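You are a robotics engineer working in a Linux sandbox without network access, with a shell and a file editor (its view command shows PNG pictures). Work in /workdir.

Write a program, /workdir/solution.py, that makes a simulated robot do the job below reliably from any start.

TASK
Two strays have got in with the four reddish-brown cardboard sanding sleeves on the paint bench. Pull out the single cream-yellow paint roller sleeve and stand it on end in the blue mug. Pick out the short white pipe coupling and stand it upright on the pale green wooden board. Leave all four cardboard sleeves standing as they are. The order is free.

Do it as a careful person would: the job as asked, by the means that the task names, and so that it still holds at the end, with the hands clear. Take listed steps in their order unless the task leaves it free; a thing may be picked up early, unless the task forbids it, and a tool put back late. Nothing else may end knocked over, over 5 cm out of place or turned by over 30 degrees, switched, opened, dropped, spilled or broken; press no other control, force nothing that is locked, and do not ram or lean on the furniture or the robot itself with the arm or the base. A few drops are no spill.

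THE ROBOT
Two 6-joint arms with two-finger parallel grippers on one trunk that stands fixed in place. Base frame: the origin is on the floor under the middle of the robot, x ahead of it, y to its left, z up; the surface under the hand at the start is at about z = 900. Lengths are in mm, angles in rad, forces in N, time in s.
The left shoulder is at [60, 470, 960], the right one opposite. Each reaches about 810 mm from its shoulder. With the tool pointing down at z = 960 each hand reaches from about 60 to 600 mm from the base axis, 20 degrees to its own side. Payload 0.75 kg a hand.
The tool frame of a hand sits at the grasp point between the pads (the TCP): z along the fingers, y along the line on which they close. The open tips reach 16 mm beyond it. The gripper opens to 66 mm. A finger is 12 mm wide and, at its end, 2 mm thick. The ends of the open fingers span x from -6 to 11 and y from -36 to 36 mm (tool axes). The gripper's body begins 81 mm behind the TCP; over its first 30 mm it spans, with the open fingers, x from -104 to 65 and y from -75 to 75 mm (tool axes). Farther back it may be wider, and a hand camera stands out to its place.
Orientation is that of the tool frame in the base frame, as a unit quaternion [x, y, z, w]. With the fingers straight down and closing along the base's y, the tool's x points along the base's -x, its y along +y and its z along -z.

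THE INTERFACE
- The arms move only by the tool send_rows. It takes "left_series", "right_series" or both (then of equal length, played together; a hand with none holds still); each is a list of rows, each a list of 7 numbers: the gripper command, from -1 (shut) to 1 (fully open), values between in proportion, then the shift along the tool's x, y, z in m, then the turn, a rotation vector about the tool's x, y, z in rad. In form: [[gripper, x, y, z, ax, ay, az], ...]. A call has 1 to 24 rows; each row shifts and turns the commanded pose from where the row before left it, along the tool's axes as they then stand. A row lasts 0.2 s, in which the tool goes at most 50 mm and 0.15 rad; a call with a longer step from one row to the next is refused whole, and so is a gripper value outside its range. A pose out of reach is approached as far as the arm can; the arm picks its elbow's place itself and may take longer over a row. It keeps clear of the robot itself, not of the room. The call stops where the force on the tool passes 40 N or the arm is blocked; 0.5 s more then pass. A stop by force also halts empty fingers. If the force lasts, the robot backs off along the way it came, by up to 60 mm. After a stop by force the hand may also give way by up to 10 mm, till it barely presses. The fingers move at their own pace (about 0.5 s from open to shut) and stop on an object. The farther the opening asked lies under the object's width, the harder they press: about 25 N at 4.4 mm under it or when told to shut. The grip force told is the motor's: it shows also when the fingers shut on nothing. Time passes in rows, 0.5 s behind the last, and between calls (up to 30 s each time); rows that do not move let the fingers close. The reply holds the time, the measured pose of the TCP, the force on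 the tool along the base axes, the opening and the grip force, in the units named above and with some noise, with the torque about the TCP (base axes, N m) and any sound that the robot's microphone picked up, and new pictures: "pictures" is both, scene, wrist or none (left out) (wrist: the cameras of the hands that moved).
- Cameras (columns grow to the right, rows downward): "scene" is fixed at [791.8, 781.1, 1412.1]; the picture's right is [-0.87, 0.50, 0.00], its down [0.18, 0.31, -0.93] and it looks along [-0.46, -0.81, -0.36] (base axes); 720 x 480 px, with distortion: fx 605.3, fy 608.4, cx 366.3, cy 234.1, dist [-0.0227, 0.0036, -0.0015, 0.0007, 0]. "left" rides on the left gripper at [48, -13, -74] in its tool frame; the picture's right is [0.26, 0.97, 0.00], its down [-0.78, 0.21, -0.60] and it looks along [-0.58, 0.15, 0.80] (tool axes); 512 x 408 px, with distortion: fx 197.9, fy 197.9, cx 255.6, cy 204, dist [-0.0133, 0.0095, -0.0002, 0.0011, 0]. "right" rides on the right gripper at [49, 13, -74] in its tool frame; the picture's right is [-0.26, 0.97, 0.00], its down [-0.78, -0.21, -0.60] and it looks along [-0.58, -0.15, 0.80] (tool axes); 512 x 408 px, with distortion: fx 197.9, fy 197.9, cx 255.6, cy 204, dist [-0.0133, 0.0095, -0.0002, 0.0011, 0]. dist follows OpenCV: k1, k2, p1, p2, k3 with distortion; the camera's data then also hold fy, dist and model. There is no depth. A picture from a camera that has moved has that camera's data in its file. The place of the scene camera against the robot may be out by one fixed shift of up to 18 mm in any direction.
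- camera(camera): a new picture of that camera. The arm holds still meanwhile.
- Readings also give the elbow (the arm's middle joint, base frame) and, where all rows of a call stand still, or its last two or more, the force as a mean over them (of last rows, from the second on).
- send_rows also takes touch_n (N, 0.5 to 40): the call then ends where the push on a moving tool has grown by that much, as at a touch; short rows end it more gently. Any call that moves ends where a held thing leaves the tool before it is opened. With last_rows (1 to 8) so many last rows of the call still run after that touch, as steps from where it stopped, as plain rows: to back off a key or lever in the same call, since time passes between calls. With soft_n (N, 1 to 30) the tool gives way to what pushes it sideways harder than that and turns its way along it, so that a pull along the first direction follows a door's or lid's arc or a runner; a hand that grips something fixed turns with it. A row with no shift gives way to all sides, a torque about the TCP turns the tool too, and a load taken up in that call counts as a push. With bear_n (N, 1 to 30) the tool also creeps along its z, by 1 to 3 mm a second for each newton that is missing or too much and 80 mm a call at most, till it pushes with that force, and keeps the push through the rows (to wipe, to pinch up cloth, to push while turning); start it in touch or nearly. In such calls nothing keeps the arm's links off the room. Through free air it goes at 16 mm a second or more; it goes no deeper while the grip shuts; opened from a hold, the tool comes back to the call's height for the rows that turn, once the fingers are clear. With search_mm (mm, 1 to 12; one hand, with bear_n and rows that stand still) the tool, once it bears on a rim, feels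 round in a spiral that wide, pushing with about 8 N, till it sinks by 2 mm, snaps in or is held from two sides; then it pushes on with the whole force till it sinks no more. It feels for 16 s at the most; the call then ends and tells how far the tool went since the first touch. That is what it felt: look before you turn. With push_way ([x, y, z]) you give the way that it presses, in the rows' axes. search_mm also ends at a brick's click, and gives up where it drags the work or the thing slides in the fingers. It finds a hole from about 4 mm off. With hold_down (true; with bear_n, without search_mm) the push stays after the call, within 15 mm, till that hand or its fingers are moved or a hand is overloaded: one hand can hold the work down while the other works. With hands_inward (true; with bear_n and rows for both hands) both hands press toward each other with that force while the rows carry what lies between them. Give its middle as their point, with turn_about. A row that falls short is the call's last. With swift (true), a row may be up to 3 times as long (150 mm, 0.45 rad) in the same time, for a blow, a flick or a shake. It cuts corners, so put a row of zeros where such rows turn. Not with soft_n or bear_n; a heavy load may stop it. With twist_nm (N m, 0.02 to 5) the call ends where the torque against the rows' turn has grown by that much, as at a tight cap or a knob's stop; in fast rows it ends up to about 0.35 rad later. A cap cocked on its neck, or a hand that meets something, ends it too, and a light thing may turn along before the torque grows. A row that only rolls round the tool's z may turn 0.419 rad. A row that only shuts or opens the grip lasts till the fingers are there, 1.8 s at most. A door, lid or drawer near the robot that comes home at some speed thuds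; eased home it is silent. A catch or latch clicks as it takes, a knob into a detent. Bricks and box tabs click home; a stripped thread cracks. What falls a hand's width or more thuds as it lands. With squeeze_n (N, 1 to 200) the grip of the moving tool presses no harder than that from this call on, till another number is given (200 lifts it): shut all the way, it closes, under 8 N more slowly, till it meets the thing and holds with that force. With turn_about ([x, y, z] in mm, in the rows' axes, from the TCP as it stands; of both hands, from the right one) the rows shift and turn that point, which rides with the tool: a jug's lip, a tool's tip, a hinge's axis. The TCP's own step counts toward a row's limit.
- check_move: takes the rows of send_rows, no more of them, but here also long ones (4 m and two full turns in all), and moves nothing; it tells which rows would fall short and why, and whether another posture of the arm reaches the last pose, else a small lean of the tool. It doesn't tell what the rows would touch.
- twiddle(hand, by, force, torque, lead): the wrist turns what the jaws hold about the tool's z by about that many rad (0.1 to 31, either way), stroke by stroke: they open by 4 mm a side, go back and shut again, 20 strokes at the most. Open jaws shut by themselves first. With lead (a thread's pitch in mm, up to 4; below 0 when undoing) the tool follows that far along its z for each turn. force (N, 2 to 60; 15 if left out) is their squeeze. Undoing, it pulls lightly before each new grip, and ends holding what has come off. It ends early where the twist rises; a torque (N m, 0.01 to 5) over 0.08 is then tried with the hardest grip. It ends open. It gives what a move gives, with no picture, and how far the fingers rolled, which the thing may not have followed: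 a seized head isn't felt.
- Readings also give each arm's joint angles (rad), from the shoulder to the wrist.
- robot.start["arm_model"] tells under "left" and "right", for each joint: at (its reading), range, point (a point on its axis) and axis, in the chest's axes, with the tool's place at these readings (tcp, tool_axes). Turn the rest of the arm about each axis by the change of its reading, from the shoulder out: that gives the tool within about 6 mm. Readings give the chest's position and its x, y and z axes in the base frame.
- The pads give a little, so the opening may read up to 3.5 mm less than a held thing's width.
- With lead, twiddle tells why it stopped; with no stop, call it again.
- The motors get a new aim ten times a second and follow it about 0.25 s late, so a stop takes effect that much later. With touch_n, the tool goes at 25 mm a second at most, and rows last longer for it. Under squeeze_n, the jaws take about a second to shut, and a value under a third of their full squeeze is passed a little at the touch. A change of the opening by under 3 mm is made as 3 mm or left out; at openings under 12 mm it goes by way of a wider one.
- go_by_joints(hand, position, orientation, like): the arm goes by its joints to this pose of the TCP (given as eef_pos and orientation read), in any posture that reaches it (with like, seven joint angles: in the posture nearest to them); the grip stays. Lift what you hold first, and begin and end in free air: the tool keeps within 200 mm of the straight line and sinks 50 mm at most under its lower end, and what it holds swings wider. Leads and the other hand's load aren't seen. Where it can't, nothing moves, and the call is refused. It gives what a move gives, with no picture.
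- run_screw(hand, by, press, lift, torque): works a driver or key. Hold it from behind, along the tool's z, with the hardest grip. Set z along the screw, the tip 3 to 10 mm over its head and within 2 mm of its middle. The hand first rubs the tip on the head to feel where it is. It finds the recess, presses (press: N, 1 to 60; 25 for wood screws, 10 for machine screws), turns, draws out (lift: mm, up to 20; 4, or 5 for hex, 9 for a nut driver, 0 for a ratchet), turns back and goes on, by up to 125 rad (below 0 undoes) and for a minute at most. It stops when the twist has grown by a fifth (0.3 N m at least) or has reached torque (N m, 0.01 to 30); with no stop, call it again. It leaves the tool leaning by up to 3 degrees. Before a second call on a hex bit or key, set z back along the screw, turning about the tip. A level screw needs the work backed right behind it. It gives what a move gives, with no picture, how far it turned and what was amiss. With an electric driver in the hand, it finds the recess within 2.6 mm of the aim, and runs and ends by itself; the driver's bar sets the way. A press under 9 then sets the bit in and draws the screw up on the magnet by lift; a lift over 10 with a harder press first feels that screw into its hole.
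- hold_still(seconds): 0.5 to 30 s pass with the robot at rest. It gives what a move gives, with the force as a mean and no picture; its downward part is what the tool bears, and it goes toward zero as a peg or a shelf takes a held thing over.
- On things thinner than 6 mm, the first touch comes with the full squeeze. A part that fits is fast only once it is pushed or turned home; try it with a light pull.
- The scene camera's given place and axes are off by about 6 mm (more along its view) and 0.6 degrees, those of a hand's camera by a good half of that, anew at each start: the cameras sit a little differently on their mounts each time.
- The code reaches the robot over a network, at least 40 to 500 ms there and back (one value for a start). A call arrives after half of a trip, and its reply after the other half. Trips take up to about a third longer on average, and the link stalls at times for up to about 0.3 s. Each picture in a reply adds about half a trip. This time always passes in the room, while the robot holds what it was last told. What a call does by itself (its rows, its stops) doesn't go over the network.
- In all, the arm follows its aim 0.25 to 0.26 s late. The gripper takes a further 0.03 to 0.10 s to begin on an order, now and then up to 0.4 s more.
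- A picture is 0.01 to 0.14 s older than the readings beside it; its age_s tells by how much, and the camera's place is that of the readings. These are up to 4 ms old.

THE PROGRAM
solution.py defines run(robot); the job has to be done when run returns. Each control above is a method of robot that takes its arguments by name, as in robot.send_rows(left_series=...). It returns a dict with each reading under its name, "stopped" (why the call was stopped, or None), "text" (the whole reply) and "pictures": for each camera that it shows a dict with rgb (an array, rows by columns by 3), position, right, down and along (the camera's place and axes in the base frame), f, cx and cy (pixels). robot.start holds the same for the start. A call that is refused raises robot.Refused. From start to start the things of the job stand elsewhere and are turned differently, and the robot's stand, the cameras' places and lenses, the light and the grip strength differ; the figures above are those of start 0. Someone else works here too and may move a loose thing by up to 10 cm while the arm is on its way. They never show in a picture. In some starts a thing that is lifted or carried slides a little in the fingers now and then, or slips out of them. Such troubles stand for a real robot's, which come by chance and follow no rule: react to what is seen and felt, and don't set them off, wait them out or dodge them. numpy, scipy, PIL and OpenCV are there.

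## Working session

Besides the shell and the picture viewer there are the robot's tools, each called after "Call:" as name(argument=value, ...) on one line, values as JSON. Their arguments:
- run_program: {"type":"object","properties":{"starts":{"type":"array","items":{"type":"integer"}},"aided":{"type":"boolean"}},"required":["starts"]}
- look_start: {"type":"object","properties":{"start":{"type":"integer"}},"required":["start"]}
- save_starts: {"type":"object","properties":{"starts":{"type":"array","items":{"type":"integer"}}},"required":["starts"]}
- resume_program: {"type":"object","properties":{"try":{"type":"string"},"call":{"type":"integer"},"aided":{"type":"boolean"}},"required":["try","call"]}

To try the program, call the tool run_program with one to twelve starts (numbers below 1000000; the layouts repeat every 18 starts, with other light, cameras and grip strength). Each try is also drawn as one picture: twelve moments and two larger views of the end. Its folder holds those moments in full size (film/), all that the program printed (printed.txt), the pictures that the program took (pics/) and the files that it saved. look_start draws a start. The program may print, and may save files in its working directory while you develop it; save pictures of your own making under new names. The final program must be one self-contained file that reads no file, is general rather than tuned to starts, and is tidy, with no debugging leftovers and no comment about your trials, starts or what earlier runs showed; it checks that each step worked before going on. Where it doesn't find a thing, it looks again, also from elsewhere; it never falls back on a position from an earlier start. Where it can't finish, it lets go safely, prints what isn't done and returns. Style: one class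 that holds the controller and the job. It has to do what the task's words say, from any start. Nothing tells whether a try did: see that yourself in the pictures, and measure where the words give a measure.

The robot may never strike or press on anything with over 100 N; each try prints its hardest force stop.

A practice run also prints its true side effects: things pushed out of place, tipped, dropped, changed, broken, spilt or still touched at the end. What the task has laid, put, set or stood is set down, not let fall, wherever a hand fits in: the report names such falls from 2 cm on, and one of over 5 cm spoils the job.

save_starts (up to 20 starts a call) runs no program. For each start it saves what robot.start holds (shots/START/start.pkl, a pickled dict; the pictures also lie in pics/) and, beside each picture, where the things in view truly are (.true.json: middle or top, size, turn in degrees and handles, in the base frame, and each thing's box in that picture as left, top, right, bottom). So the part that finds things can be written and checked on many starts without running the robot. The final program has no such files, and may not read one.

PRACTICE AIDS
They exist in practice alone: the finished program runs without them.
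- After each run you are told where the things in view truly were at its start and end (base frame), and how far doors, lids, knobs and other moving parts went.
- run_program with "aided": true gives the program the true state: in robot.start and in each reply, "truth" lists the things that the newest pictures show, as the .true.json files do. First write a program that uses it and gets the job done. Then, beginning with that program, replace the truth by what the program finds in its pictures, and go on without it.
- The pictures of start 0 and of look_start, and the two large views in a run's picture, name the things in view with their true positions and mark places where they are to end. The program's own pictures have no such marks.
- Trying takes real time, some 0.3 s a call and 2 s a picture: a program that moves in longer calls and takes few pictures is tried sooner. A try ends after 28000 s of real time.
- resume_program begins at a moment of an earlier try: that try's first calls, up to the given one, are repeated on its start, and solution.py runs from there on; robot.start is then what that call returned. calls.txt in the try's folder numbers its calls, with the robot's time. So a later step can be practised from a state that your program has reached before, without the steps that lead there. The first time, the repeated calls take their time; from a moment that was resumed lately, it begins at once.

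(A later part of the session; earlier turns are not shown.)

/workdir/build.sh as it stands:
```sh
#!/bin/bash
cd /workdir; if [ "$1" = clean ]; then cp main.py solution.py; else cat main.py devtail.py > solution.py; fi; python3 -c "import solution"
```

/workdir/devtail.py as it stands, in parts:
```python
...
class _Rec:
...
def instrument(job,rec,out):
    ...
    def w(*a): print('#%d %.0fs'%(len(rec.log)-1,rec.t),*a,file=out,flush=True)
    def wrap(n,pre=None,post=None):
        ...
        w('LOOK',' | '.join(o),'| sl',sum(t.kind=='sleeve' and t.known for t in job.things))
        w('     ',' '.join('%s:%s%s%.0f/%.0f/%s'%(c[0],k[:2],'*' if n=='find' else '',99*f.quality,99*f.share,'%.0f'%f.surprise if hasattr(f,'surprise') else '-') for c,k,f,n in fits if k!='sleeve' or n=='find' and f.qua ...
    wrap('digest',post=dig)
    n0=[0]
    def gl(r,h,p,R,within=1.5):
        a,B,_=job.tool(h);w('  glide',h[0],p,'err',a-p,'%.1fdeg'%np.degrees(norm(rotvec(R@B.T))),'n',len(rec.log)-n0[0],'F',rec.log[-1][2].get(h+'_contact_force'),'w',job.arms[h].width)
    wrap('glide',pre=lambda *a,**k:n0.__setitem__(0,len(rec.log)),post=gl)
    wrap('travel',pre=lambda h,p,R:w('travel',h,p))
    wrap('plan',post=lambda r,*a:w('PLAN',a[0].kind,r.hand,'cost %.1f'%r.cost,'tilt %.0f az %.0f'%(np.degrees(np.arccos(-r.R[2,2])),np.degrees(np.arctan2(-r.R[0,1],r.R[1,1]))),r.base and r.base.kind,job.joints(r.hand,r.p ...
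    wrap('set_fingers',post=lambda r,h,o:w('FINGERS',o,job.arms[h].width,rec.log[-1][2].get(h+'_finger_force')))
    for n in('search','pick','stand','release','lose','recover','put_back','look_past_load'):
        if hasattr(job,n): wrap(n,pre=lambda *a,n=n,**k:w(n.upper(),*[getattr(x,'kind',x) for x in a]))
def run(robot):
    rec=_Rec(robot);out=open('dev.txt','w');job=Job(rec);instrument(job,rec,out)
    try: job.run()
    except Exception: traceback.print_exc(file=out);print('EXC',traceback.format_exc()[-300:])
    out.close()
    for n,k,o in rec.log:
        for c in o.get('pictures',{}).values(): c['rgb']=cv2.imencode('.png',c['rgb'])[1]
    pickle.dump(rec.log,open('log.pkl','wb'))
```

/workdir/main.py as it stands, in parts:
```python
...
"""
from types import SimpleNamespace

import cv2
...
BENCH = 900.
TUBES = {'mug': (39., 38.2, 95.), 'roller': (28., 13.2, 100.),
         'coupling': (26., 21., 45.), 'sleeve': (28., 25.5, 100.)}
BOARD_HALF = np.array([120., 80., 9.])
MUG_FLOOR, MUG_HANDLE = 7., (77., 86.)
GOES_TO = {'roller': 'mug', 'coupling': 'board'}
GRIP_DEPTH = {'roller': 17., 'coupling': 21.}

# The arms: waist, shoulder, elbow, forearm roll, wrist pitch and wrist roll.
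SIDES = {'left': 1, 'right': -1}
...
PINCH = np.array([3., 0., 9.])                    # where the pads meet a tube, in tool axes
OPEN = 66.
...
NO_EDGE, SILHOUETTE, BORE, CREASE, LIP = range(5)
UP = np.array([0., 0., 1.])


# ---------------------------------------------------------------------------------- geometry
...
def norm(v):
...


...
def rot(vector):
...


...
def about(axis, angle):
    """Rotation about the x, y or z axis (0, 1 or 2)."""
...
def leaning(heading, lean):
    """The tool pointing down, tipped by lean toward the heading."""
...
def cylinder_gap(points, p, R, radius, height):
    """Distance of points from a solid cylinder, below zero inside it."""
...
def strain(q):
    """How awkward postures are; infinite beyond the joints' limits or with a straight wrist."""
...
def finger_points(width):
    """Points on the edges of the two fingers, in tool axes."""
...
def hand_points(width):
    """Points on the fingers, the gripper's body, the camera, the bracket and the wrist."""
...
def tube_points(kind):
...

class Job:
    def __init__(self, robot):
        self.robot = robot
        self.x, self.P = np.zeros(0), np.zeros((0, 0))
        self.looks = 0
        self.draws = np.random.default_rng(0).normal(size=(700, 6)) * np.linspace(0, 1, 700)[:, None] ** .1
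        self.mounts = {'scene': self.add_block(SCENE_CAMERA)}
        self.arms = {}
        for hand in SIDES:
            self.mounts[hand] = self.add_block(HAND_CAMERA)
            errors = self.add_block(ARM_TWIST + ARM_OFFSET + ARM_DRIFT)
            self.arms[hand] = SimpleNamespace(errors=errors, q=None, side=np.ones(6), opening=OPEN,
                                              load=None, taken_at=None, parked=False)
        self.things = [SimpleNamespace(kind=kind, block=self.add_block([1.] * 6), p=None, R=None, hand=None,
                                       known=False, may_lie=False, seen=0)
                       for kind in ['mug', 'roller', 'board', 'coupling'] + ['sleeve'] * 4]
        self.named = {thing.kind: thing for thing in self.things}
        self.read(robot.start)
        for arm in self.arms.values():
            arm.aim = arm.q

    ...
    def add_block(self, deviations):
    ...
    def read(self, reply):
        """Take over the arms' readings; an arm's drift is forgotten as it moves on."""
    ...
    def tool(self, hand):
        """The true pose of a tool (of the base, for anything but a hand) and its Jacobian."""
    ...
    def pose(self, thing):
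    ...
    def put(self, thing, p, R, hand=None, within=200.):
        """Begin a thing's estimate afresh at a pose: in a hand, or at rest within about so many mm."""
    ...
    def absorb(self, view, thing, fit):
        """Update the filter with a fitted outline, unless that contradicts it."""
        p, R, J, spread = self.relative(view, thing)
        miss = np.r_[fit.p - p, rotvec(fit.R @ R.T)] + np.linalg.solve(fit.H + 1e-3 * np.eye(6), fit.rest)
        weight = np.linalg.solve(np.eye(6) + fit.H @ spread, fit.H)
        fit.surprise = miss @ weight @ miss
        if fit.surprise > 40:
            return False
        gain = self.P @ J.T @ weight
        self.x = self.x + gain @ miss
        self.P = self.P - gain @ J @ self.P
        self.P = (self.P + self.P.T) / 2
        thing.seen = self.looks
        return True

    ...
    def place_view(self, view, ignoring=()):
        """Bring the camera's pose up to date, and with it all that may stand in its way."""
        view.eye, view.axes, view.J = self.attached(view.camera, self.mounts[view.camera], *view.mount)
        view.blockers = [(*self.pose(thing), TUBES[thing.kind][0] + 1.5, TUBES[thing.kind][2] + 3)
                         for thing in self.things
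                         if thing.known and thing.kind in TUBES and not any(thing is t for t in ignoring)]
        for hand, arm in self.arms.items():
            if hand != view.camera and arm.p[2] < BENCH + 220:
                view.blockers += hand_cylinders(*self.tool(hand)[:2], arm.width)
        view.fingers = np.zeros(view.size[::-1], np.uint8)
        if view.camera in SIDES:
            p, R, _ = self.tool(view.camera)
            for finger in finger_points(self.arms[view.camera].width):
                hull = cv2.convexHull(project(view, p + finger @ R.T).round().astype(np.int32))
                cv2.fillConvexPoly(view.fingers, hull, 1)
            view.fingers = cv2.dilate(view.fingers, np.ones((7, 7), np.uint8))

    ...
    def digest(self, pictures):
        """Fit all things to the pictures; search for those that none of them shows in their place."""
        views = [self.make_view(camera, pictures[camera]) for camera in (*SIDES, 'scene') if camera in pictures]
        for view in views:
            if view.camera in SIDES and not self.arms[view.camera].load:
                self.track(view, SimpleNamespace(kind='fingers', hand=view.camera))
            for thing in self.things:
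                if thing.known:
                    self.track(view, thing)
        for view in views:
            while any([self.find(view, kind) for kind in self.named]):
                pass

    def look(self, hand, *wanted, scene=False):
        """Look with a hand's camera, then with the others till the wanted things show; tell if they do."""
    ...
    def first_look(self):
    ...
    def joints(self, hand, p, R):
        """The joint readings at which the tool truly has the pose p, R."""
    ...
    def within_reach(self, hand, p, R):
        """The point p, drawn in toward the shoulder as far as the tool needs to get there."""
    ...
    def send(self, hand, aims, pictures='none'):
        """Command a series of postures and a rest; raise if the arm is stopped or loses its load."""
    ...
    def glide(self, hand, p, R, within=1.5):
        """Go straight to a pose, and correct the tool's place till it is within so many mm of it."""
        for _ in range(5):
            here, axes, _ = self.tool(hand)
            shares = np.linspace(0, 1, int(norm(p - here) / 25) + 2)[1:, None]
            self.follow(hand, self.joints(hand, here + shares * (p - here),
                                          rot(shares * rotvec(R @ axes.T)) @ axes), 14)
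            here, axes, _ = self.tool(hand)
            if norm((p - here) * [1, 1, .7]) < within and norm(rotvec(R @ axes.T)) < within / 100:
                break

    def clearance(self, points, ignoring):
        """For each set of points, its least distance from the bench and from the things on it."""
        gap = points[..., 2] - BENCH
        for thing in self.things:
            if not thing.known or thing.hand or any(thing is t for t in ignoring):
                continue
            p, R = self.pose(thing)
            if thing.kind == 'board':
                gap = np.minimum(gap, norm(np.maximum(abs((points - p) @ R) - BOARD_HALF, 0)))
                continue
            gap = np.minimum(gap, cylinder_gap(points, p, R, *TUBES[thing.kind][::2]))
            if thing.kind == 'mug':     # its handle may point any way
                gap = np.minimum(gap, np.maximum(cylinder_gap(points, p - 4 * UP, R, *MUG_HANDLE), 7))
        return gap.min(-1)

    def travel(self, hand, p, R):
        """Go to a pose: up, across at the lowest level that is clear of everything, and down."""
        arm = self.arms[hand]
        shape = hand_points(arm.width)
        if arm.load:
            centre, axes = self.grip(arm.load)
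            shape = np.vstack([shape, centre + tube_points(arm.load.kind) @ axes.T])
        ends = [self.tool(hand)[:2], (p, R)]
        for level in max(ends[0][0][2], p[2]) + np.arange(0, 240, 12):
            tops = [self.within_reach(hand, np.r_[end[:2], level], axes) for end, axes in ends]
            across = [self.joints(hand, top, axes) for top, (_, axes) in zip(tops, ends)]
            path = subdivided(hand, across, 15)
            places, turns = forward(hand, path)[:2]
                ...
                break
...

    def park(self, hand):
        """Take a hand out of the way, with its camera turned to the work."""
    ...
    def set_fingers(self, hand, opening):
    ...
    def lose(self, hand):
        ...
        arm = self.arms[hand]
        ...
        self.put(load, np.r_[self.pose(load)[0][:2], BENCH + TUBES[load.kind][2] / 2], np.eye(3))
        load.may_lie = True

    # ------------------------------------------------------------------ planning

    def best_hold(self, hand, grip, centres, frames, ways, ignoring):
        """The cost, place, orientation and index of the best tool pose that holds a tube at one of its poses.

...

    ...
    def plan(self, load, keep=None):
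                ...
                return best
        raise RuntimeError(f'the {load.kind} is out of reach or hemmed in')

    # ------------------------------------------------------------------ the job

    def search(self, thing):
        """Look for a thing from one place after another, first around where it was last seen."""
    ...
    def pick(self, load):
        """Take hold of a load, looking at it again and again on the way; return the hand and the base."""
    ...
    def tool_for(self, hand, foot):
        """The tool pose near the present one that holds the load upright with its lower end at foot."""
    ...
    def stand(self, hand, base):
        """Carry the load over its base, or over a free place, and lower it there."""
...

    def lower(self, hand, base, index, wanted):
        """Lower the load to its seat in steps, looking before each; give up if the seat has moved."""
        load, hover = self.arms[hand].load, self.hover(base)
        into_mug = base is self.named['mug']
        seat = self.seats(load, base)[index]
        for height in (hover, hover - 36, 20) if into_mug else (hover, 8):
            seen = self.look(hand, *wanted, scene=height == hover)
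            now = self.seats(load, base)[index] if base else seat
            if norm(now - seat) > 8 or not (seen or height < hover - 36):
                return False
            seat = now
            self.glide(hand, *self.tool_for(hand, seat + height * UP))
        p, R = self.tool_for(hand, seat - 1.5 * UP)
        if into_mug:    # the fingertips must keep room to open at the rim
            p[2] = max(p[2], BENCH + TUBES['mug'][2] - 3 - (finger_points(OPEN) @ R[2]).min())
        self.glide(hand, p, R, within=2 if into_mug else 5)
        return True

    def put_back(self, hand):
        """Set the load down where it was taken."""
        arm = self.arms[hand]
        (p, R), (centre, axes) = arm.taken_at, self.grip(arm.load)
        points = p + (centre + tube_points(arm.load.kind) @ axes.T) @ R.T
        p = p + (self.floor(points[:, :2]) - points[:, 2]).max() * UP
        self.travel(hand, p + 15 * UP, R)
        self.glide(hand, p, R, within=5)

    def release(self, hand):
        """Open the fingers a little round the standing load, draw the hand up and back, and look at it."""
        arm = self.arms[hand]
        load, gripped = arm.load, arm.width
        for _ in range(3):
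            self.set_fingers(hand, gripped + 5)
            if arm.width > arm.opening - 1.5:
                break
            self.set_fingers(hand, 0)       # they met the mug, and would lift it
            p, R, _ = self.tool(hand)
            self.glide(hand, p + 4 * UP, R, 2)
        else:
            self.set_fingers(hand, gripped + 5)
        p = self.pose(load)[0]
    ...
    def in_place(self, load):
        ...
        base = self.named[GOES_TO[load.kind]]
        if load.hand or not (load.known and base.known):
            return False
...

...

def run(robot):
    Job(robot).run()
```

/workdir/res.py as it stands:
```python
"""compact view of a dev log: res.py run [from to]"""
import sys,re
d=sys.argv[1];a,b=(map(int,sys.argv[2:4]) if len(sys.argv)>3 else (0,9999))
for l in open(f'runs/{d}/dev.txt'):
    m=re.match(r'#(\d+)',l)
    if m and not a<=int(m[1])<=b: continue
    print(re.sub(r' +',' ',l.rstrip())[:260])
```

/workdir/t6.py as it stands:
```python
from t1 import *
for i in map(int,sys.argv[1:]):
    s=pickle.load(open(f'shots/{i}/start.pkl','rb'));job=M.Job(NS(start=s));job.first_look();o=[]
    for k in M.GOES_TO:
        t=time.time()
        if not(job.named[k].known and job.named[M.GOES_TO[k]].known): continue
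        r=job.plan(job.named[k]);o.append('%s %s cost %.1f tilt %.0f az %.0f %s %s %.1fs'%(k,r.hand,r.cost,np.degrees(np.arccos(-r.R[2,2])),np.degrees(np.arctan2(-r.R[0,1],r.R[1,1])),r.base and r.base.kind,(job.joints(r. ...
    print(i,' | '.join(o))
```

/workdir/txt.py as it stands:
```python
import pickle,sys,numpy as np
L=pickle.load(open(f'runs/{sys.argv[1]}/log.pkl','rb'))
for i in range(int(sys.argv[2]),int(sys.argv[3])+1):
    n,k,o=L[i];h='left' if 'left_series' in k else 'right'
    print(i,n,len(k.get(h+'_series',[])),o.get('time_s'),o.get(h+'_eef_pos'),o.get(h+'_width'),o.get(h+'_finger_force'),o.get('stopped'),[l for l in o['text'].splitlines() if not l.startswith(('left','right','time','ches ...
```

```bash
cd /workdir && python3 - <<'E'
s=open('/workdir/main.py').read()
def rep(a,b,n=1):
    global s
    assert s.count(a)==n,(a,s.count(a))
    s=s.replace(a,b)
def between(a,b,new):
    global s
    i=s.index(a);j=s.index(b,i)
    s=s[:i]+new+s[j:]
rep('''GRIP_DEPTH = {'roller': 17., 'coupling': 21.}
''','''GRIP_DEPTHS = {'roller': (14.,), 'coupling': (20., 14., 8.)}      # from the upper end, the best first
SLIDE = 16.                                                       # room left under a load for sliding down
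''')
rep('''UP = np.array([0., 0., 1.])
''','''UP = np.array([0., 0., 1.])
SPINS = 48
''')
rep('''            shape = np.vstack([shape, centre + tube_points(arm.load.kind) @ axes.T])
''','''            tube = centre + tube_points(arm.load.kind) @ axes.T
            shape = np.vstack([shape, tube, tube - SLIDE * UP @ R])
''')
between('''    def best_hold(''','''    # ------------------------------------------------------------------ the job
''','''    def best_hold(self, hand, grip, poses, ways, ignoring):
        """The best tool pose that holds a tube at one of the poses, the first of which is preferred.

        The tube may spin about its axis. The tool has to be in reach and clear also when shifted by each
        of the ways, given as mm upward and mm back along the fingers.
        """
        spins = about(2, np.arange(SPINS) * 2 * np.pi / SPINS) @ grip[1].T
        index = np.repeat(np.arange(len(poses)), SPINS)
        R = np.vstack([axes @ spins for _, axes in poses])
        p = np.array([centre for centre, _ in poses])[index] - R @ grip[0]
        shifted = [p + up * UP - back * R[..., 2] for up, back in ways]
        cost = np.max([strain(self.joints(hand, place, R)) for place in shifted], 0)
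        cost += 10 * R[:, 2, 1] ** 2 + np.where(R[:, 2, 2] > .1, np.inf, 0)
        cost += 2 * (norm(p + R @ grip[0] - poses[0][0]) > 1)
        fine = np.flatnonzero(np.isfinite(cost))
        shape = hand_points(OPEN) @ R[fine].swapaxes(1, 2)
        gap = np.min([self.clearance(place[fine, None] + shape, ignoring) for place in shifted], 0)
        cost[fine] += np.where(gap < 3, np.inf, (np.maximum(22 - gap, 0) / 8) ** 2)
        best = cost.argmin()
        return SimpleNamespace(cost=cost[best], p=p[best], R=R[best], index=index[best])

    def seats(self, load, base):
        """Points on which a load may be stood: on its base or, without one, free ones on the bench."""
        if base is None:
            others = [thing for thing in self.things if thing.known and thing is not load]
            front = min([self.pose(thing)[0][0] for thing in others] + [500])
            places = np.mgrid[front:front + 250:25, -250:251:25, BENCH:BENCH + 1].reshape(3, -1).T
            places = places[np.argsort(norm(places - [front + 25, 0, BENCH]))]
            room = self.gaps(places, others)
            return places[room >= min(room.max(), 70)][:6]
        p, R = self.pose(base)
        if base.kind == 'mug':
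            return np.array([[*p[:2], BENCH + MUG_FLOOR]])
        offsets = np.array([[0, 0, 0], [40, 20, 0], [40, -20, 0], [-40, 20, 0], [-40, -20, 0]])
        return p + BOARD_HALF[2] * UP + offsets @ R.T

    def hover(self, base):
        """How far over its seat a load waits before it is lowered."""
        return SLIDE + 13 + (TUBES['mug'][2] - MUG_FLOOR) * (base is self.named['mug'])

    def best_stand(self, hand, load, grip, base):
        """The best tool pose for standing a load, held in this grip, on its base."""
        poses = [(seat + TUBES[load.kind][2] / 2 * UP, np.eye(3)) for seat in self.seats(load, base)]
        ignoring = [load, base] if base is self.named['mug'] else [load]
        return self.best_hold(hand, grip, poses, [(0, 0), (self.hover(base), 0)], ignoring)

    def plan(self, load, keep):
        """Choose the hand and grip for taking a load to its base, or else to a free place on the way."""
        p, R = self.pose(load)
        upright = R[2, 2] > .9
        poses = [(p, R)] if upright else [(p, R), (p, R @ about(0, np.pi))]
        leans = np.radians(np.r_[0:48:6, 48:79:3] if upright else np.r_[-48:91:6])
        depths = GRIP_DEPTHS[load.kind]
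        for base in (self.named[GOES_TO[load.kind]], None):
            best = SimpleNamespace(cost=np.inf)
            for depth, hand, lean in product(depths, SIDES, leans):
                extra = ((lean - .45) / .5) ** 2 + ((depths[0] - depth) / 5) ** 2 - (hand == keep)
                if extra >= best.cost:
                    continue
                axes = leaning(0, lean).T
                grip = PINCH - (TUBES[load.kind][2] / 2 - depth) * axes[:, 2], axes
                take = self.best_hold(hand, grip, poses, [(0, 0), (0, 40), (0, 90), (15, 0)], [load])
                take.cost += extra
                if take.cost < best.cost:
                    take.cost += self.best_stand(hand, load, grip, base).cost
                if take.cost < best.cost:
                    best, take.hand, take.base, take.offset = take, hand, base, take.p - p
            if np.isfinite(best.cost):
                return best
        raise RuntimeError(f'the {load.kind} is out of reach or hemmed in')

''')
between('''    def clearance(''','''    def travel(''','''    def gaps(self, points, things):
        """The distance of each point from the nearest of these things."""
        gap = np.full(points.shape[:-1], np.inf)
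        for thing in things:
            p, R = self.pose(thing)
            if thing.kind == 'board':
                gap = np.minimum(gap, norm(np.maximum(abs((points - p) @ R) - BOARD_HALF, 0)))
            else:
                gap = np.minimum(gap, cylinder_gap(points, p, R, *TUBES[thing.kind][::2]))
            if thing.kind == 'mug':     # its handle may point any way
                gap = np.minimum(gap, np.maximum(cylinder_gap(points, p - 4 * UP, R, *MUG_HANDLE), 7))
        return gap

    def clearance(self, points, ignoring):
        """For each set of points, its least distance from the bench and from what rests on it."""
        resting = [thing for thing in self.things if thing.known and not thing.hand and thing not in ignoring]
        return np.minimum(points[..., 2] - BENCH, self.gaps(points, resting)).min(-1)

''')
rep('''from types import SimpleNamespace
''','''from dataclasses import dataclass
from itertools import product
from types import SimpleNamespace
''')
rep('''class Job:
    def __init__''','''@dataclass(eq=False)
class Thing:
    """A thing lies near the pose p, R (in its hand's tool axes, if held); the filter's block has the rest."""
    kind: str
    block: slice = None
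    hand: str = None
    p: np.ndarray = None
    R: np.ndarray = None
    known: bool = False
    may_lie: bool = False
    seen: int = 0


class Job:
    def __init__''')
rep('''        self.things = [SimpleNamespace(kind=kind, block=self.add_block([1.] * 6), p=None, R=None, hand=None,
                                       known=False, may_lie=False, seen=0)
''','''        self.things = [Thing(kind, self.add_block([1.] * 6))
''')
rep("SimpleNamespace(kind='fingers', hand=view.camera)","Thing('fingers', hand=view.camera)")
rep("and not any(thing is t for t in ignoring)]","and thing not in ignoring]")
between('''    def lower(''','''def run(robot)''','''    def lower(self, hand, base, index, wanted):
        """Lower the load to its seat in steps, looking before each; give up if the seat has moved."""
        load, into_mug = self.arms[hand].load, base is self.named['mug']
        seat = self.seats(load, base)[index]
        for step, height in enumerate((self.hover(base), 68 if into_mug else 8, -1.5)):
            seen = self.look(hand, *(wanted if step < 2 else [load]), scene=step == 0)
            now = self.seats(load, base)[index] if base else seat
            if norm(now - seat) > 8 or not (seen or step == 2):
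                return False
            seat = now
            p, R = self.tool_for(hand, seat + height * UP)
            if into_mug:    # there is no room for the fingertips beside the roller
                p[2] = max(p[2], BENCH + TUBES['mug'][2] + 1.5 - (finger_points(OPEN) @ R[2]).min())
            self.glide(hand, p, R, within=1.5 if into_mug or height > 0 else 5)
        return True

    def put_back(self, hand):
        """Set the load down where it was taken."""
        arm = self.arms[hand]
        (p, R), (centre, axes) = arm.taken_at, self.grip(arm.load)
        points = p + (centre + tube_points(arm.load.kind) @ axes.T) @ R.T
        p = p + (self.floor(points[:, :2]) - points[:, 2]).max() * UP
        if norm((p - self.tool(hand)[0])[:2]) > 20:
            self.travel(hand, p + self.hover(None) * UP, R)
        self.glide(hand, p, R, within=5)

    def release(self, hand):
        """Let go of the standing load, draw the hand away and look at what it has left."""
        arm = self.arms[hand]
        load, gripped = arm.load, arm.width
        p = self.pose(load)[0]
        floor = self.floor(p[None, :2])[0]
        if floor != BENCH + MUG_FLOOR:
            self.set_fingers(hand, OPEN)
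        else:
            for _ in range(4):
                self.set_fingers(hand, gripped + 4.5)
                if arm.width > arm.opening - .8:
                    break
                self.set_fingers(hand, 0)       # they have met the mug, and would lift it
                here, R, _ = self.tool(hand)
                self.glide(hand, here + 5 * UP, R, 2)
        self.put(load, np.r_[p[:2], floor + TUBES[load.kind][2] / 2], np.eye(3), within=3)
        arm.load, load.may_lie = None, False
        self.withdraw(hand)
        self.look(hand, load, self.named[GOES_TO[load.kind]], scene=True)
        if load.seen < self.looks:
            self.search(load)

    def withdraw(self, hand):
        """Draw an empty hand up, open it and draw it back."""
        p, R, _ = self.tool(hand)
        self.glide(hand, self.within_reach(hand, p + 40 * UP - 5 * R[:, 2], R), R, 8)
        self.arms[hand].opening = OPEN
        self.glide(hand, self.within_reach(hand, p + 45 * UP - 80 * R[:, 2], R), R, 8)

    def in_place(self, load):
        """Whether a load stands upright where the task wants it."""
        base = self.named[GOES_TO[load.kind]]
        if load.hand or not (load.known and base.known):
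            return False
        (p, R), (centre, axes) = self.pose(load), self.pose(base)
        if base.kind == 'mug':
            return abs(R[2, 2]) > .97 and norm((p - centre)[:2]) < 14 and p[2] < centre[2] + 18
        return abs(R[2, 2]) > .99 and np.all(abs((p - centre) @ axes)[:2] < BOARD_HALF[:2] - 26)

    def transfer(self, load):
        """Take a load to its base, or as far as one grip allows."""
        for thing in (load, self.named[GOES_TO[load.kind]]):
            if not thing.known or thing.doubted:
                self.search(thing)
        if self.in_place(load):
            return
        hand, base = self.pick(load)
        p, R, _ = self.tool(hand)
        self.glide(hand, self.within_reach(hand, p + 25 * UP, R), R, 8)
        self.look(hand, load)
        centre, axes = self.grip(load)
        if (PINCH - centre) @ axes[:, 2] > TUBES[load.kind][2] / 2 - 2:
            self.put_back(hand)     # it has slid down to the fingertips, and is better taken anew
        else:
            self.stand(hand, base)
        self.release(hand)

    def recover(self):
        """After a trouble: set down what is held, clear the hands and look at the bench."""
        for hand, arm in self.arms.items():
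            if arm.load and not self.succeeds(self.stand, hand, None) and arm.load:
                self.succeeds(self.put_back, hand)
            if arm.load:
                self.release(hand)
            elif not arm.parked:
                if self.tool(hand)[0][2] < BENCH + 170:
                    self.withdraw(hand)
                self.set_fingers(hand, OPEN)
                self.look(hand, *(thing for thing in self.things if thing.doubted), scene=True)

    def check(self, loads):
        """With the hands out of the way, see once more that the loads are in their places."""
        for hand in SIDES:
            self.park(hand)
        self.look('right', *loads, scene=True)
        for load in [load for load in loads if load.seen < self.looks]:
            self.search(load)
        for hand in SIDES:
            self.park(hand)

    def succeeds(self, step, *arguments):
        try:
            step(*arguments)
        except (RuntimeError, self.robot.Refused) as trouble:
            print(f'Trouble: {trouble}.')
            return False
        return True

    def attempt(self, step, *arguments):
        if not self.succeeds(step, *arguments) and not self.succeeds(self.recover):
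            self.succeeds(self.recover)

    def run(self):
        self.first_look()
        loads = [self.named[kind] for kind in GOES_TO]
        for _ in range(3):
            for load in loads:
                for _ in range(3):
                    if not self.in_place(load):
                        self.attempt(self.transfer, load)
                    if not (load.known and self.named[GOES_TO[load.kind]].known):
                        break
            self.attempt(self.check, [load for load in loads if self.in_place(load)])
            if all(self.in_place(load) for load in loads):
                return
        for load in loads:
            if not self.in_place(load):
                print(f'Not done: the {load.kind} does not stand upright at the {GOES_TO[load.kind]}.')


''')
rep('''    may_lie: bool = False
''','''    doubted: bool = False
    may_lie: bool = False
''')
rep('''        load.may_lie = True
''','''        load.doubted = load.may_lie = True
''')
rep('''        thing.seen = self.looks
''','''        thing.seen, thing.doubted = self.looks, False
''')
rep('''        if load.hand or not (load.known and base.known):''','''        if load.hand or load.doubted or not (load.known and base.known):''')
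rep('''        raise RuntimeError(f'the {load.kind} is out of reach or hemmed in')''','''        load.doubted = True
        raise RuntimeError(f'the {load.kind} is out of reach or hemmed in')''')
open('/workdir/main.py','w').write(s)
E
sed -i 's/job.plan(job.named\[k\])/job.plan(job.named[k],None)/' t6.py; ./build.sh dev; timeout 550 python3 t6.py 0 1 3 7 9 12 13 15 17 25 43
```

```text
0 roller right cost 0.0 tilt 24 az 37 mug [40. 25. 77. -2. 54.  3.] 0.1s | coupling left cost 1.4 tilt 36 az -60 board [-56.  53.  46.   1.  46.   6.] 0.2s
1 roller right cost 0.0 tilt 30 az 30 mug [30. 39. 56.  0. 55. -0.] 0.1s | coupling left cost 2.7 tilt 48 az -45 board [-47.  61.  38.   2.  34.  -3.] 0.4s
3 roller right cost 0.8 tilt 48 az 30 mug [35. 34. 72. -8. 26. 10.] 0.1s | coupling left cost 4.2 tilt 60 az -45 board [-35.  68.  30. -21.  23.  24.] 0.3s
7 roller right cost 0.4 tilt 42 az 30 mug [27. 46. 50.  2. 42. -4.] 0.1s | coupling left cost 6.2 tilt 57 az -23 board [-39.  69.  26.  27.  32. -33.] 0.4s
9 roller right cost 3.7 tilt 36 az 45 mug [ 38.  39.  59.   5.  46. -11.] 0.2s | coupling left cost 1.1 tilt 24 az -38 board [-41.  46.  54.   3.  56.  -1.] 0.2s
12 roller right cost 0.8 tilt 30 az 112 mug [ 46.  44.  48.  28.  76. -70.] 0.2s | coupling left cost 1.1 tilt 18 az -45 board [-46.  14. 102.   1.  47.  -2.] 0.3s
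13 roller right cost 0.0 tilt 30 az 30 mug [34. 37. 60. -4. 54.  3.] 0.1s | coupling right cost 4.7 tilt 60 az 8 board [ 48.  69.  30. -56.  44.  67.] 0.3s
15 roller right cost 0.0 tilt 24 az 37 mug [39. 30. 70.  0. 56.  2.] 0.1s | coupling left cost 1.5 tilt 42 az -52 board [-48.  53.  50.  -5.  36.   7.] 0.2s
17 roller right cost 0.0 tilt 24 az 8 mug [ 25.  31.  67. -10.  60.  20.] 0.1s | coupling right cost 1.4 tilt 36 az 30 board [ 40.  40.  69. -12.  36.  16.] 0.2s
25 roller right cost 0.4 tilt 42 az 30 mug [31. 47. 48. -3. 42.  4.] 0.1s | coupling left cost 3.1 tilt 48 az -38 board [-33.  66.  28.  -5.  39.   7.] 0.3s
43 roller right cost 0.4 tilt 42 az 30 mug [31. 46. 50. -2. 41.  3.] 0.1s | coupling left cost 3.5 tilt 51 az -30 board [-35.  64.  32.   8.  33. -10.] 0.3s
```

```bash
cd /workdir && python3 - <<'E'
s=open('/workdir/main.py').read()
def rep(a,b,n=1):
    global s
    assert s.count(a)==n,(a,s.count(a))
    s=s.replace(a,b)
def between(a,b,new):
    global s
    i=s.index(a);j=s.index(b,i)
    s=s[:i]+new+s[j:]
rep('''        load.doubted = True
        raise RuntimeError(f'the {load.kind} is out of reach or hemmed in')
''','''        return None
''')
rep('''        for _ in range(5):
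            plan, planned = self.plan(load, hand), self.pose(load)[0]
            hand = plan.hand
''','''        for _ in range(5):
            plan = self.plan(load, hand)
            if not plan:
                self.search(load)
                plan = self.plan(load, hand)
            if not plan:
                raise RuntimeError(f'the {load.kind} is out of reach or hemmed in')
            hand, planned = plan.hand, self.pose(load)[0]
''')
between('''        load, gripped = arm.load, arm.width
''','''        arm.load, load.may_lie = None, False
''','''        load, p = arm.load, self.pose(arm.load)[0]
        floor = self.floor(p[None, :2])[0]
        in_mug = floor == BENCH + MUG_FLOOR
        opening = arm.width + 4.5 if in_mug else OPEN
        self.set_fingers(hand, opening)
        for _ in range(3):
            if in_mug and arm.width < opening - .8:     # the fingers have met the mug, and would lift it
                self.set_fingers(hand, 0)
                here, R, _ = self.tool(hand)
                self.glide(hand, here + 5 * UP, R, 2)
                self.set_fingers(hand, opening)
        self.put(load, np.r_[p[:2], floor + TUBES[load.kind][2] / 2], np.eye(3), within=3)
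''')
open('/workdir/main.py','w').write(s)
d=open('/workdir/devtail.py').read()
d=d.replace("wrap('plan',post=lambda r,*a:w(","wrap('plan',post=lambda r,*a:w('NOPLAN') if r is None else w(")
d=d.replace("job=Job(rec);instrument(job,rec,out)","job=Job(rec);instrument(job,rec,out);HOOK(job,rec)").replace("def run(robot):\n    rec","def HOOK(job,rec): pass\ndef run(robot):\n    rec")
open('/workdir/devtail.py','w').write(d)
E
./build.sh dev; python3 res.py 010_start28 58 76 | sed 's/| sl 4//; s/mu[ ?][^|]*| ro[ ?][^|]*| //' | cut -c1-170 | grep -v '^#[0-9]* [0-9]*s [rls]:'; python3 txt.py 010_start28 63 66 | cut -c1-250
```

```text
#58 84s LOOK bo?439,357,909 e-5,-3,0 | co 477,114,922 e-3,1,-0 
#59 86s glide l [476.8 113.8 933.3] err [-0.3 -0.2 0.2] 0.2deg n 1 F [2.1, -1.3, 5.6] w 65.9
#60 87s LOOK bo?439,357,909 e-5,-3,0 | co 477,114,922 e-3,1,-0 
#61 88s FINGERS 0 53.6 33.8
#62 90s glide l [476.8 113.5 957.6] err [-1.6 0.5 -7.2] 0.7deg n 1 F [1.1, 1.0, -8.4] w 53.6
#63 90s LOOK bo?439,357,909 e-5,-3,0 | co 475,114,940 e-2,1,1 | grip depth 21.9 off 0.1 y -0.1 lean 17.7 roll 0.0 
#63 90s STAND left board
#63 90s travel left [439.3 356.8 974.4]
#64 92s glide l [475.3 114. 974.4] err [ 0.2 -0.2 -0.1] 0.2deg n 1 F [-0.9, -0.6, -8.8] w 53.6
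#65 95s LOSE left
#65 95s RECOVER
#66 96s FINGERS 66.0 65.9 0.1
#67 97s LOOK bo 438,356,909 e-4,-2,0 | co 478,228,923 e-3,-0,-1 
#68 99s glide l [ 471.7 270.1 1031.5] err [ 1.4 -0. -10.1] 1.2deg n 1 F [0.8, 0.2, -8.0] w 65.9
#69 102s glide l [ 451. 281. 1107.8] err [-2. -2.2 2.3] 0.6deg n 1 F [1.9, -1.4, -6.4] w 65.9
#70 102s LOOK bo 438,356,909 e-4,-2,0 | co 479,228,923 e-4,-0,-1 
#70 102s PICK coupling
#70 102s PLAN coupling left cost 1.5 tilt 12 az -60 board [-28.3 31.8 76.1 -5.4 62. 36.3]
#70 102s travel left [ 467.1 248.2 1046. ]
#72 107s glide l [ 467.1 248.2 1046. ] err [ 0.5 -0.9 -2. ] 0.4deg n 1 F [16.7, -8.3, 5.3] w 65.9
#73 108s LOOK bo 438,356,909 e-4,-2,0 | co 479,228,923 e-4,-0,-1 
#74 111s glide l [472.6 238.6 994.2] err [0.3 1.3 2.7] 0.5deg n 1 F [1.7, -0.7, 6.5] w 65.9
#75 112s LOOK bo 438,356,909 e-4,-2,0 | co 478,228,923 e-3,-0,-1 
63 send_rows 1 90.4 [472.9, 113.7, 950.0] 53.6 32.4 None  [('small', [462.0, -102.0, 957.0]), ('drain', [473.0, 115.0, 941.0])]
64 send_rows 3 92.0 [473.3, 113.5, 973.8] 53.6 32.5 None  [('small', [462.0, -102.0, 957.0]), ('drain', [473.0, 115.0, 965.0])]
65 send_rows 15 94.8 [470.3, 268.3, 985.6] 0.0 22.8 stopped in row 9 (left hand): the held thing left the tool; the commanded pose is now the measured one  [('small', [462.0, -102.0, 957.0]), ('drain', [475.0, 228.0, 922.0])]
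66 send_rows 2 96.2 [470.2, 268.1, 985.7] 65.9 0.1 None  [('small', [462.0, -102.0, 957.0]), ('drain', [475.0, 228.0, 922.0])]
```

```bash
cd /workdir && cat > hook_topple.py <<'E'
def HOOK(job,rec):
    """dev test: drop each load tilted the first time it is carried"""
    import os
    rng=np.random.default_rng(int(abs(rec.start['right_eef_pos'][0])*10)+SEED);done=set();stand=job.stand
    def bad(hand,base):
        arm=job.arms[hand];load=arm.load
        if load.kind in done or load.kind not in KINDS: return stand(hand,base)
        done.add(load.kind)
        p,R,_=job.tool(hand)
        job.glide(hand,p+20*UP,R,8);p=p+20*UP
        for _ in range(50):
            a=rng.uniform(0,6.283);ax=np.array([np.cos(a),np.sin(a),0]);R2=rot(ax*(.75 if load.kind=='roller' else 1.2))@R
            c,A=job.grip(load);p2=p+R@c-R2@c+np.array([-15,0,0])
            if np.isfinite(strain(job.joints(hand,p2,R2))) and job.clearance(p2+hand_points(OPEN)@R2.T,[])>10: break
        job.glide(hand,p2,R2,8)
        rec.send_rows(**{hand+'_series':[[1,0,0,0,0,0,0]]*4},pictures='none')
        job.send(hand,[arm.aim]*3)
        return stand(hand,base)
    job.stand=bad
E
cat > build.sh <<'E'
#!/bin/bash
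# build.sh clean | dev [hookfile "python lines"]
cd /workdir; if [ "$1" = clean ]; then cp main.py solution.py; else cat main.py devtail.py $2 > solution.py; echo "$3" >> solution.py; fi; python3 -c "import solution"
E
./build.sh dev hook_topple.py "SEED=0;KINDS=('roller','coupling')"
```

```text
(no output)
```

Call:
run_program(starts=[6,11,16,17], aided=true)

```text
start 6: the program ran to its end; ended at 223 s after 115 calls; force stops 0; side effects: coupling tipped; picture: runs/011_start6/film.png
truly, at the start (base frame, mm): small roller sleeve middle [449.0, -130.0, 950.0], turned -172.0 degrees; mug middle [418.0, -276.0, 947.0], turned -139.0 degrees; drain coupling middle [420.0, 77.0, 922.0], turned -49.0 degrees; old painted drawer front middle [439.0, 230.0, 909.0], turned -1.0 degrees; sanding sleeve middle [633.0, -132.0, 950.0], turned 64.0 degrees; sanding sleeve middle [640.0, -47.0, 950.0], turned 180.0 degrees; sanding sleeve middle [720.0, -107.0, 950.0], turned 180.0 degrees; sanding sleeve middle [744.0, 94.0, 950.0], turned 174.0 degrees; primed drawer front middle [448.0, 503.0, 909.0], turned -88.0 degrees; sanding pad middle [448.0, -470.0, 914.0], turned -80.0 degrees; paint brush middle [609.0, 298.0, 908.0], turned 88.0 degrees; grout sponge middle [428.0, 830.0, 916.0]
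truly, at the end (base frame, mm): small roller sleeve middle [431.0, -265.0, 957.0], turned 151.0 degrees; mug middle [418.0, -276.0, 947.0], turned -139.0 degrees; drain coupling middle [440.0, 230.0, 940.0], turned 16.0 degrees; old painted drawer front middle [439.0, 230.0, 909.0], turned -1.0 degrees; sanding sleeve middle [633.0, -132.0, 950.0], turned 64.0 degrees; sanding sleeve middle [640.0, -47.0, 950.0], turned 180.0 degrees; sanding sleeve middle [720.0, -107.0, 950.0], turned 180.0 degrees; sanding sleeve middle [744.0, 94.0, 950.0], turned 174.0 degrees; sanding pad middle [448.0, -470.0, 914.0], turned -80.0 degrees; primed drawer front middle [448.0, 503.0, 909.0], turned -88.0 degrees; paint brush middle [609.0, 298.0, 908.0], turned 88.0 degrees
truly, parts that move: finishing drawer slides from 0 (shut) to 340 (open) mm: 0 at the start, 0 to 0 on the way, 0 at the end; masking drawer slides from 0 (shut) to 340 (open) mm: 0 at the start, 0 to 0 on the way, 0 at the end
Trouble: the roller is not in the fingers.
Trouble: the coupling is not in the fingers.

start 11: the program ran to its end; ended at 1204 s after 623 calls; force stops 1, the hardest at 40 N; side effects: stir stick was pushed out of place; open paint was pushed out of place; picture: runs/011_start11/film.png
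truly, at the start (base frame, mm): small roller sleeve middle [452.0, -85.0, 950.0], turned 42.0 degrees; mug middle [477.0, -291.0, 947.0], turned -61.0 degrees; drain coupling middle [453.0, 67.0, 922.0], turned -106.0 degrees; old painted drawer front middle [474.0, 260.0, 909.0], turned -180.0 degrees; sanding sleeve middle [608.0, -141.0, 950.0], turned -139.0 degrees; sanding sleeve middle [616.0, -4.0, 950.0], turned 34.0 degrees; sanding sleeve middle [737.0, -45.0, 950.0], turned 136.0 degrees; sanding sleeve middle [702.0, 177.0, 950.0], turned -179.0 degrees; primed drawer front middle [462.0, 550.0, 909.0], turned -88.0 degrees; paint brush middle [623.0, 345.0, 908.0], turned 88.0 degrees; sanding pad middle [498.0, -470.0, 914.0], turned -80.0 degrees
truly, at the end (base frame, mm): small roller sleeve middle [201.0, -22.0, 74.0], turned 84.0 degrees; mug middle [501.0, -307.0, 947.0], turned -47.0 degrees; drain coupling middle [475.0, 259.0, 940.0], turned -104.0 degrees; old painted drawer front middle [474.0, 260.0, 909.0], turned 180.0 degrees; sanding sleeve middle [608.0, -141.0, 950.0], turned -139.0 degrees; sanding sleeve middle [616.0, -4.0, 950.0], turned 34.0 degrees; sanding sleeve middle [737.0, -45.0, 950.0], turned 136.0 degrees; sanding sleeve middle [702.0, 177.0, 950.0], turned -179.0 degrees; primed drawer front middle [462.0, 550.0, 909.0], turned -88.0 degrees; paint brush middle [623.0, 345.0, 908.0], turned 88.0 degrees
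truly, parts that move: finishing drawer slides from 0 (shut) to 340 (open) mm: 0 at the start, 0 to 0 on the way, 0 at the end; masking drawer slides from 0 (shut) to 340 (open) mm: 0 at the start, 0 to 0 on the way, 0 at the end; kitchen scale tare button slides from 0 (shut) to 2 (open) mm: -0 at the start, -0 to -0 on the way, -0 at the end; heat gun trigger slides from 0 (shut) to 8 (open) mm: -0 at the start, -0 to -0 on the way, -0 at the end
Trouble: the roller is not in the fingers.
Trouble: the roller is nowhere to be seen.
Trouble: the coupling is not in the fingers.
Trouble: the right arm was stopped: stopped in row 5 (right hand): the force on the tool passed its limit at 40 N (the readings are from after the stop); the commanded pose is now the measured one.
Trouble: the fingers could not be brought round the roller.
Trouble: the fingers could not be brought round the roller.
Trouble: the roller is nowhere to be seen.
Not done: the roller does not stand upright at the mug.

start 16: the program ran to its end; ended at 307 s after 167 calls; force stops 1, the hardest at 40 N; side effects: none; picture: runs/011_start16/film.png
truly, at the start (base frame, mm): small roller sleeve middle [417.0, -15.0, 950.0], turned -120.0 degrees; mug middle [366.0, -166.0, 947.0], turned -123.0 degrees; drain coupling middle [524.0, 121.0, 922.0], turned 10.0 degrees; old painted drawer front middle [397.0, 260.0, 909.0], turned 0.0 degrees; sanding sleeve middle [559.0, -154.0, 950.0], turned -58.0 degrees; sanding sleeve middle [625.0, 50.0, 950.0], turned 180.0 degrees; sanding sleeve middle [700.0, 17.0, 950.0], turned -92.0 degrees; sanding sleeve middle [652.0, 195.0, 950.0], turned 145.0 degrees; sanding pad middle [398.0, -420.0, 914.0], turned -80.0 degrees
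truly, at the end (base frame, mm): small roller sleeve middle [368.0, -130.0, 957.0], turned -27.0 degrees; mug middle [359.0, -147.0, 947.0], turned -118.0 degrees; drain coupling middle [398.0, 260.0, 940.0], turned -35.0 degrees; old painted drawer front middle [397.0, 260.0, 909.0], turned 0.0 degrees; sanding sleeve middle [559.0, -154.0, 950.0], turned -58.0 degrees; sanding sleeve middle [625.0, 50.0, 950.0], turned 180.0 degrees; sanding sleeve middle [700.0, 17.0, 950.0], turned -92.0 degrees; sanding sleeve middle [652.0, 195.0, 950.0], turned 145.0 degrees; sanding pad middle [398.0, -420.0, 914.0], turned -80.0 degrees; primed drawer front middle [433.0, 600.0, 909.0], turned -88.0 degrees; paint brush middle [594.0, 395.0, 908.0], turned 88.0 degrees
truly, parts that move: finishing drawer slides from 0 (shut) to 340 (open) mm: 0 at the start, 0 to 0 on the way, 0 at the end; water spray bottle trigger turns from 0 (shut) to 20 (open) degrees: -0 at the start, -0 to -0 on the way, -0 at the end; masking drawer slides from 0 (shut) to 340 (open) mm: 0 at the start, 0 to 0 on the way, 0 at the end
Trouble: the roller is not in the fingers.
Trouble: the left arm was stopped: stopped in row 2 (left hand): the force on the tool passed its limit at 40 N (the readings are from after the stop); the commanded pose is now the measured one.
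Trouble: the coupling is not in the fingers.

start 17: the program ran to its end; ended at 194 s after 116 calls; force stops 0; side effects: coupling tipped; picture: runs/011_start17/film.png
truly, at the start (base frame, mm): small roller sleeve middle [552.0, -271.0, 950.0], turned -106.0 degrees; mug middle [442.0, -317.0, 947.0], turned -84.0 degrees; drain coupling middle [530.0, -107.0, 922.0], turned 6.0 degrees; old painted drawer front middle [442.0, 48.0, 909.0], turned -178.0 degrees; sanding sleeve middle [594.0, -354.0, 950.0], turned -107.0 degrees; sanding sleeve middle [639.0, -186.0, 950.0], turned -93.0 degrees; sanding sleeve middle [734.0, -269.0, 950.0], turned -88.0 degrees; sanding sleeve middle [781.0, -63.0, 950.0], turned -66.0 degrees; primed drawer front middle [448.0, 343.0, 909.0], turned -88.0 degrees; grout sponge middle [428.0, 780.0, 916.0]; sanding pad middle [448.0, -520.0, 914.0], turned -80.0 degrees
truly, at the end (base frame, mm): 
truly, parts that move: finishing drawer slides from 0 (shut) to 340 (open) mm: 0 at the start, 0 to 0 on the way, 0 at the end; masking drawer slides from 0 (shut) to 340 (open) mm: 0 at the start, 0 to 0 on the way, 0 at the end
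Trouble: the roller is not in the fingers.
Trouble: the coupling is not in the fingers.
```

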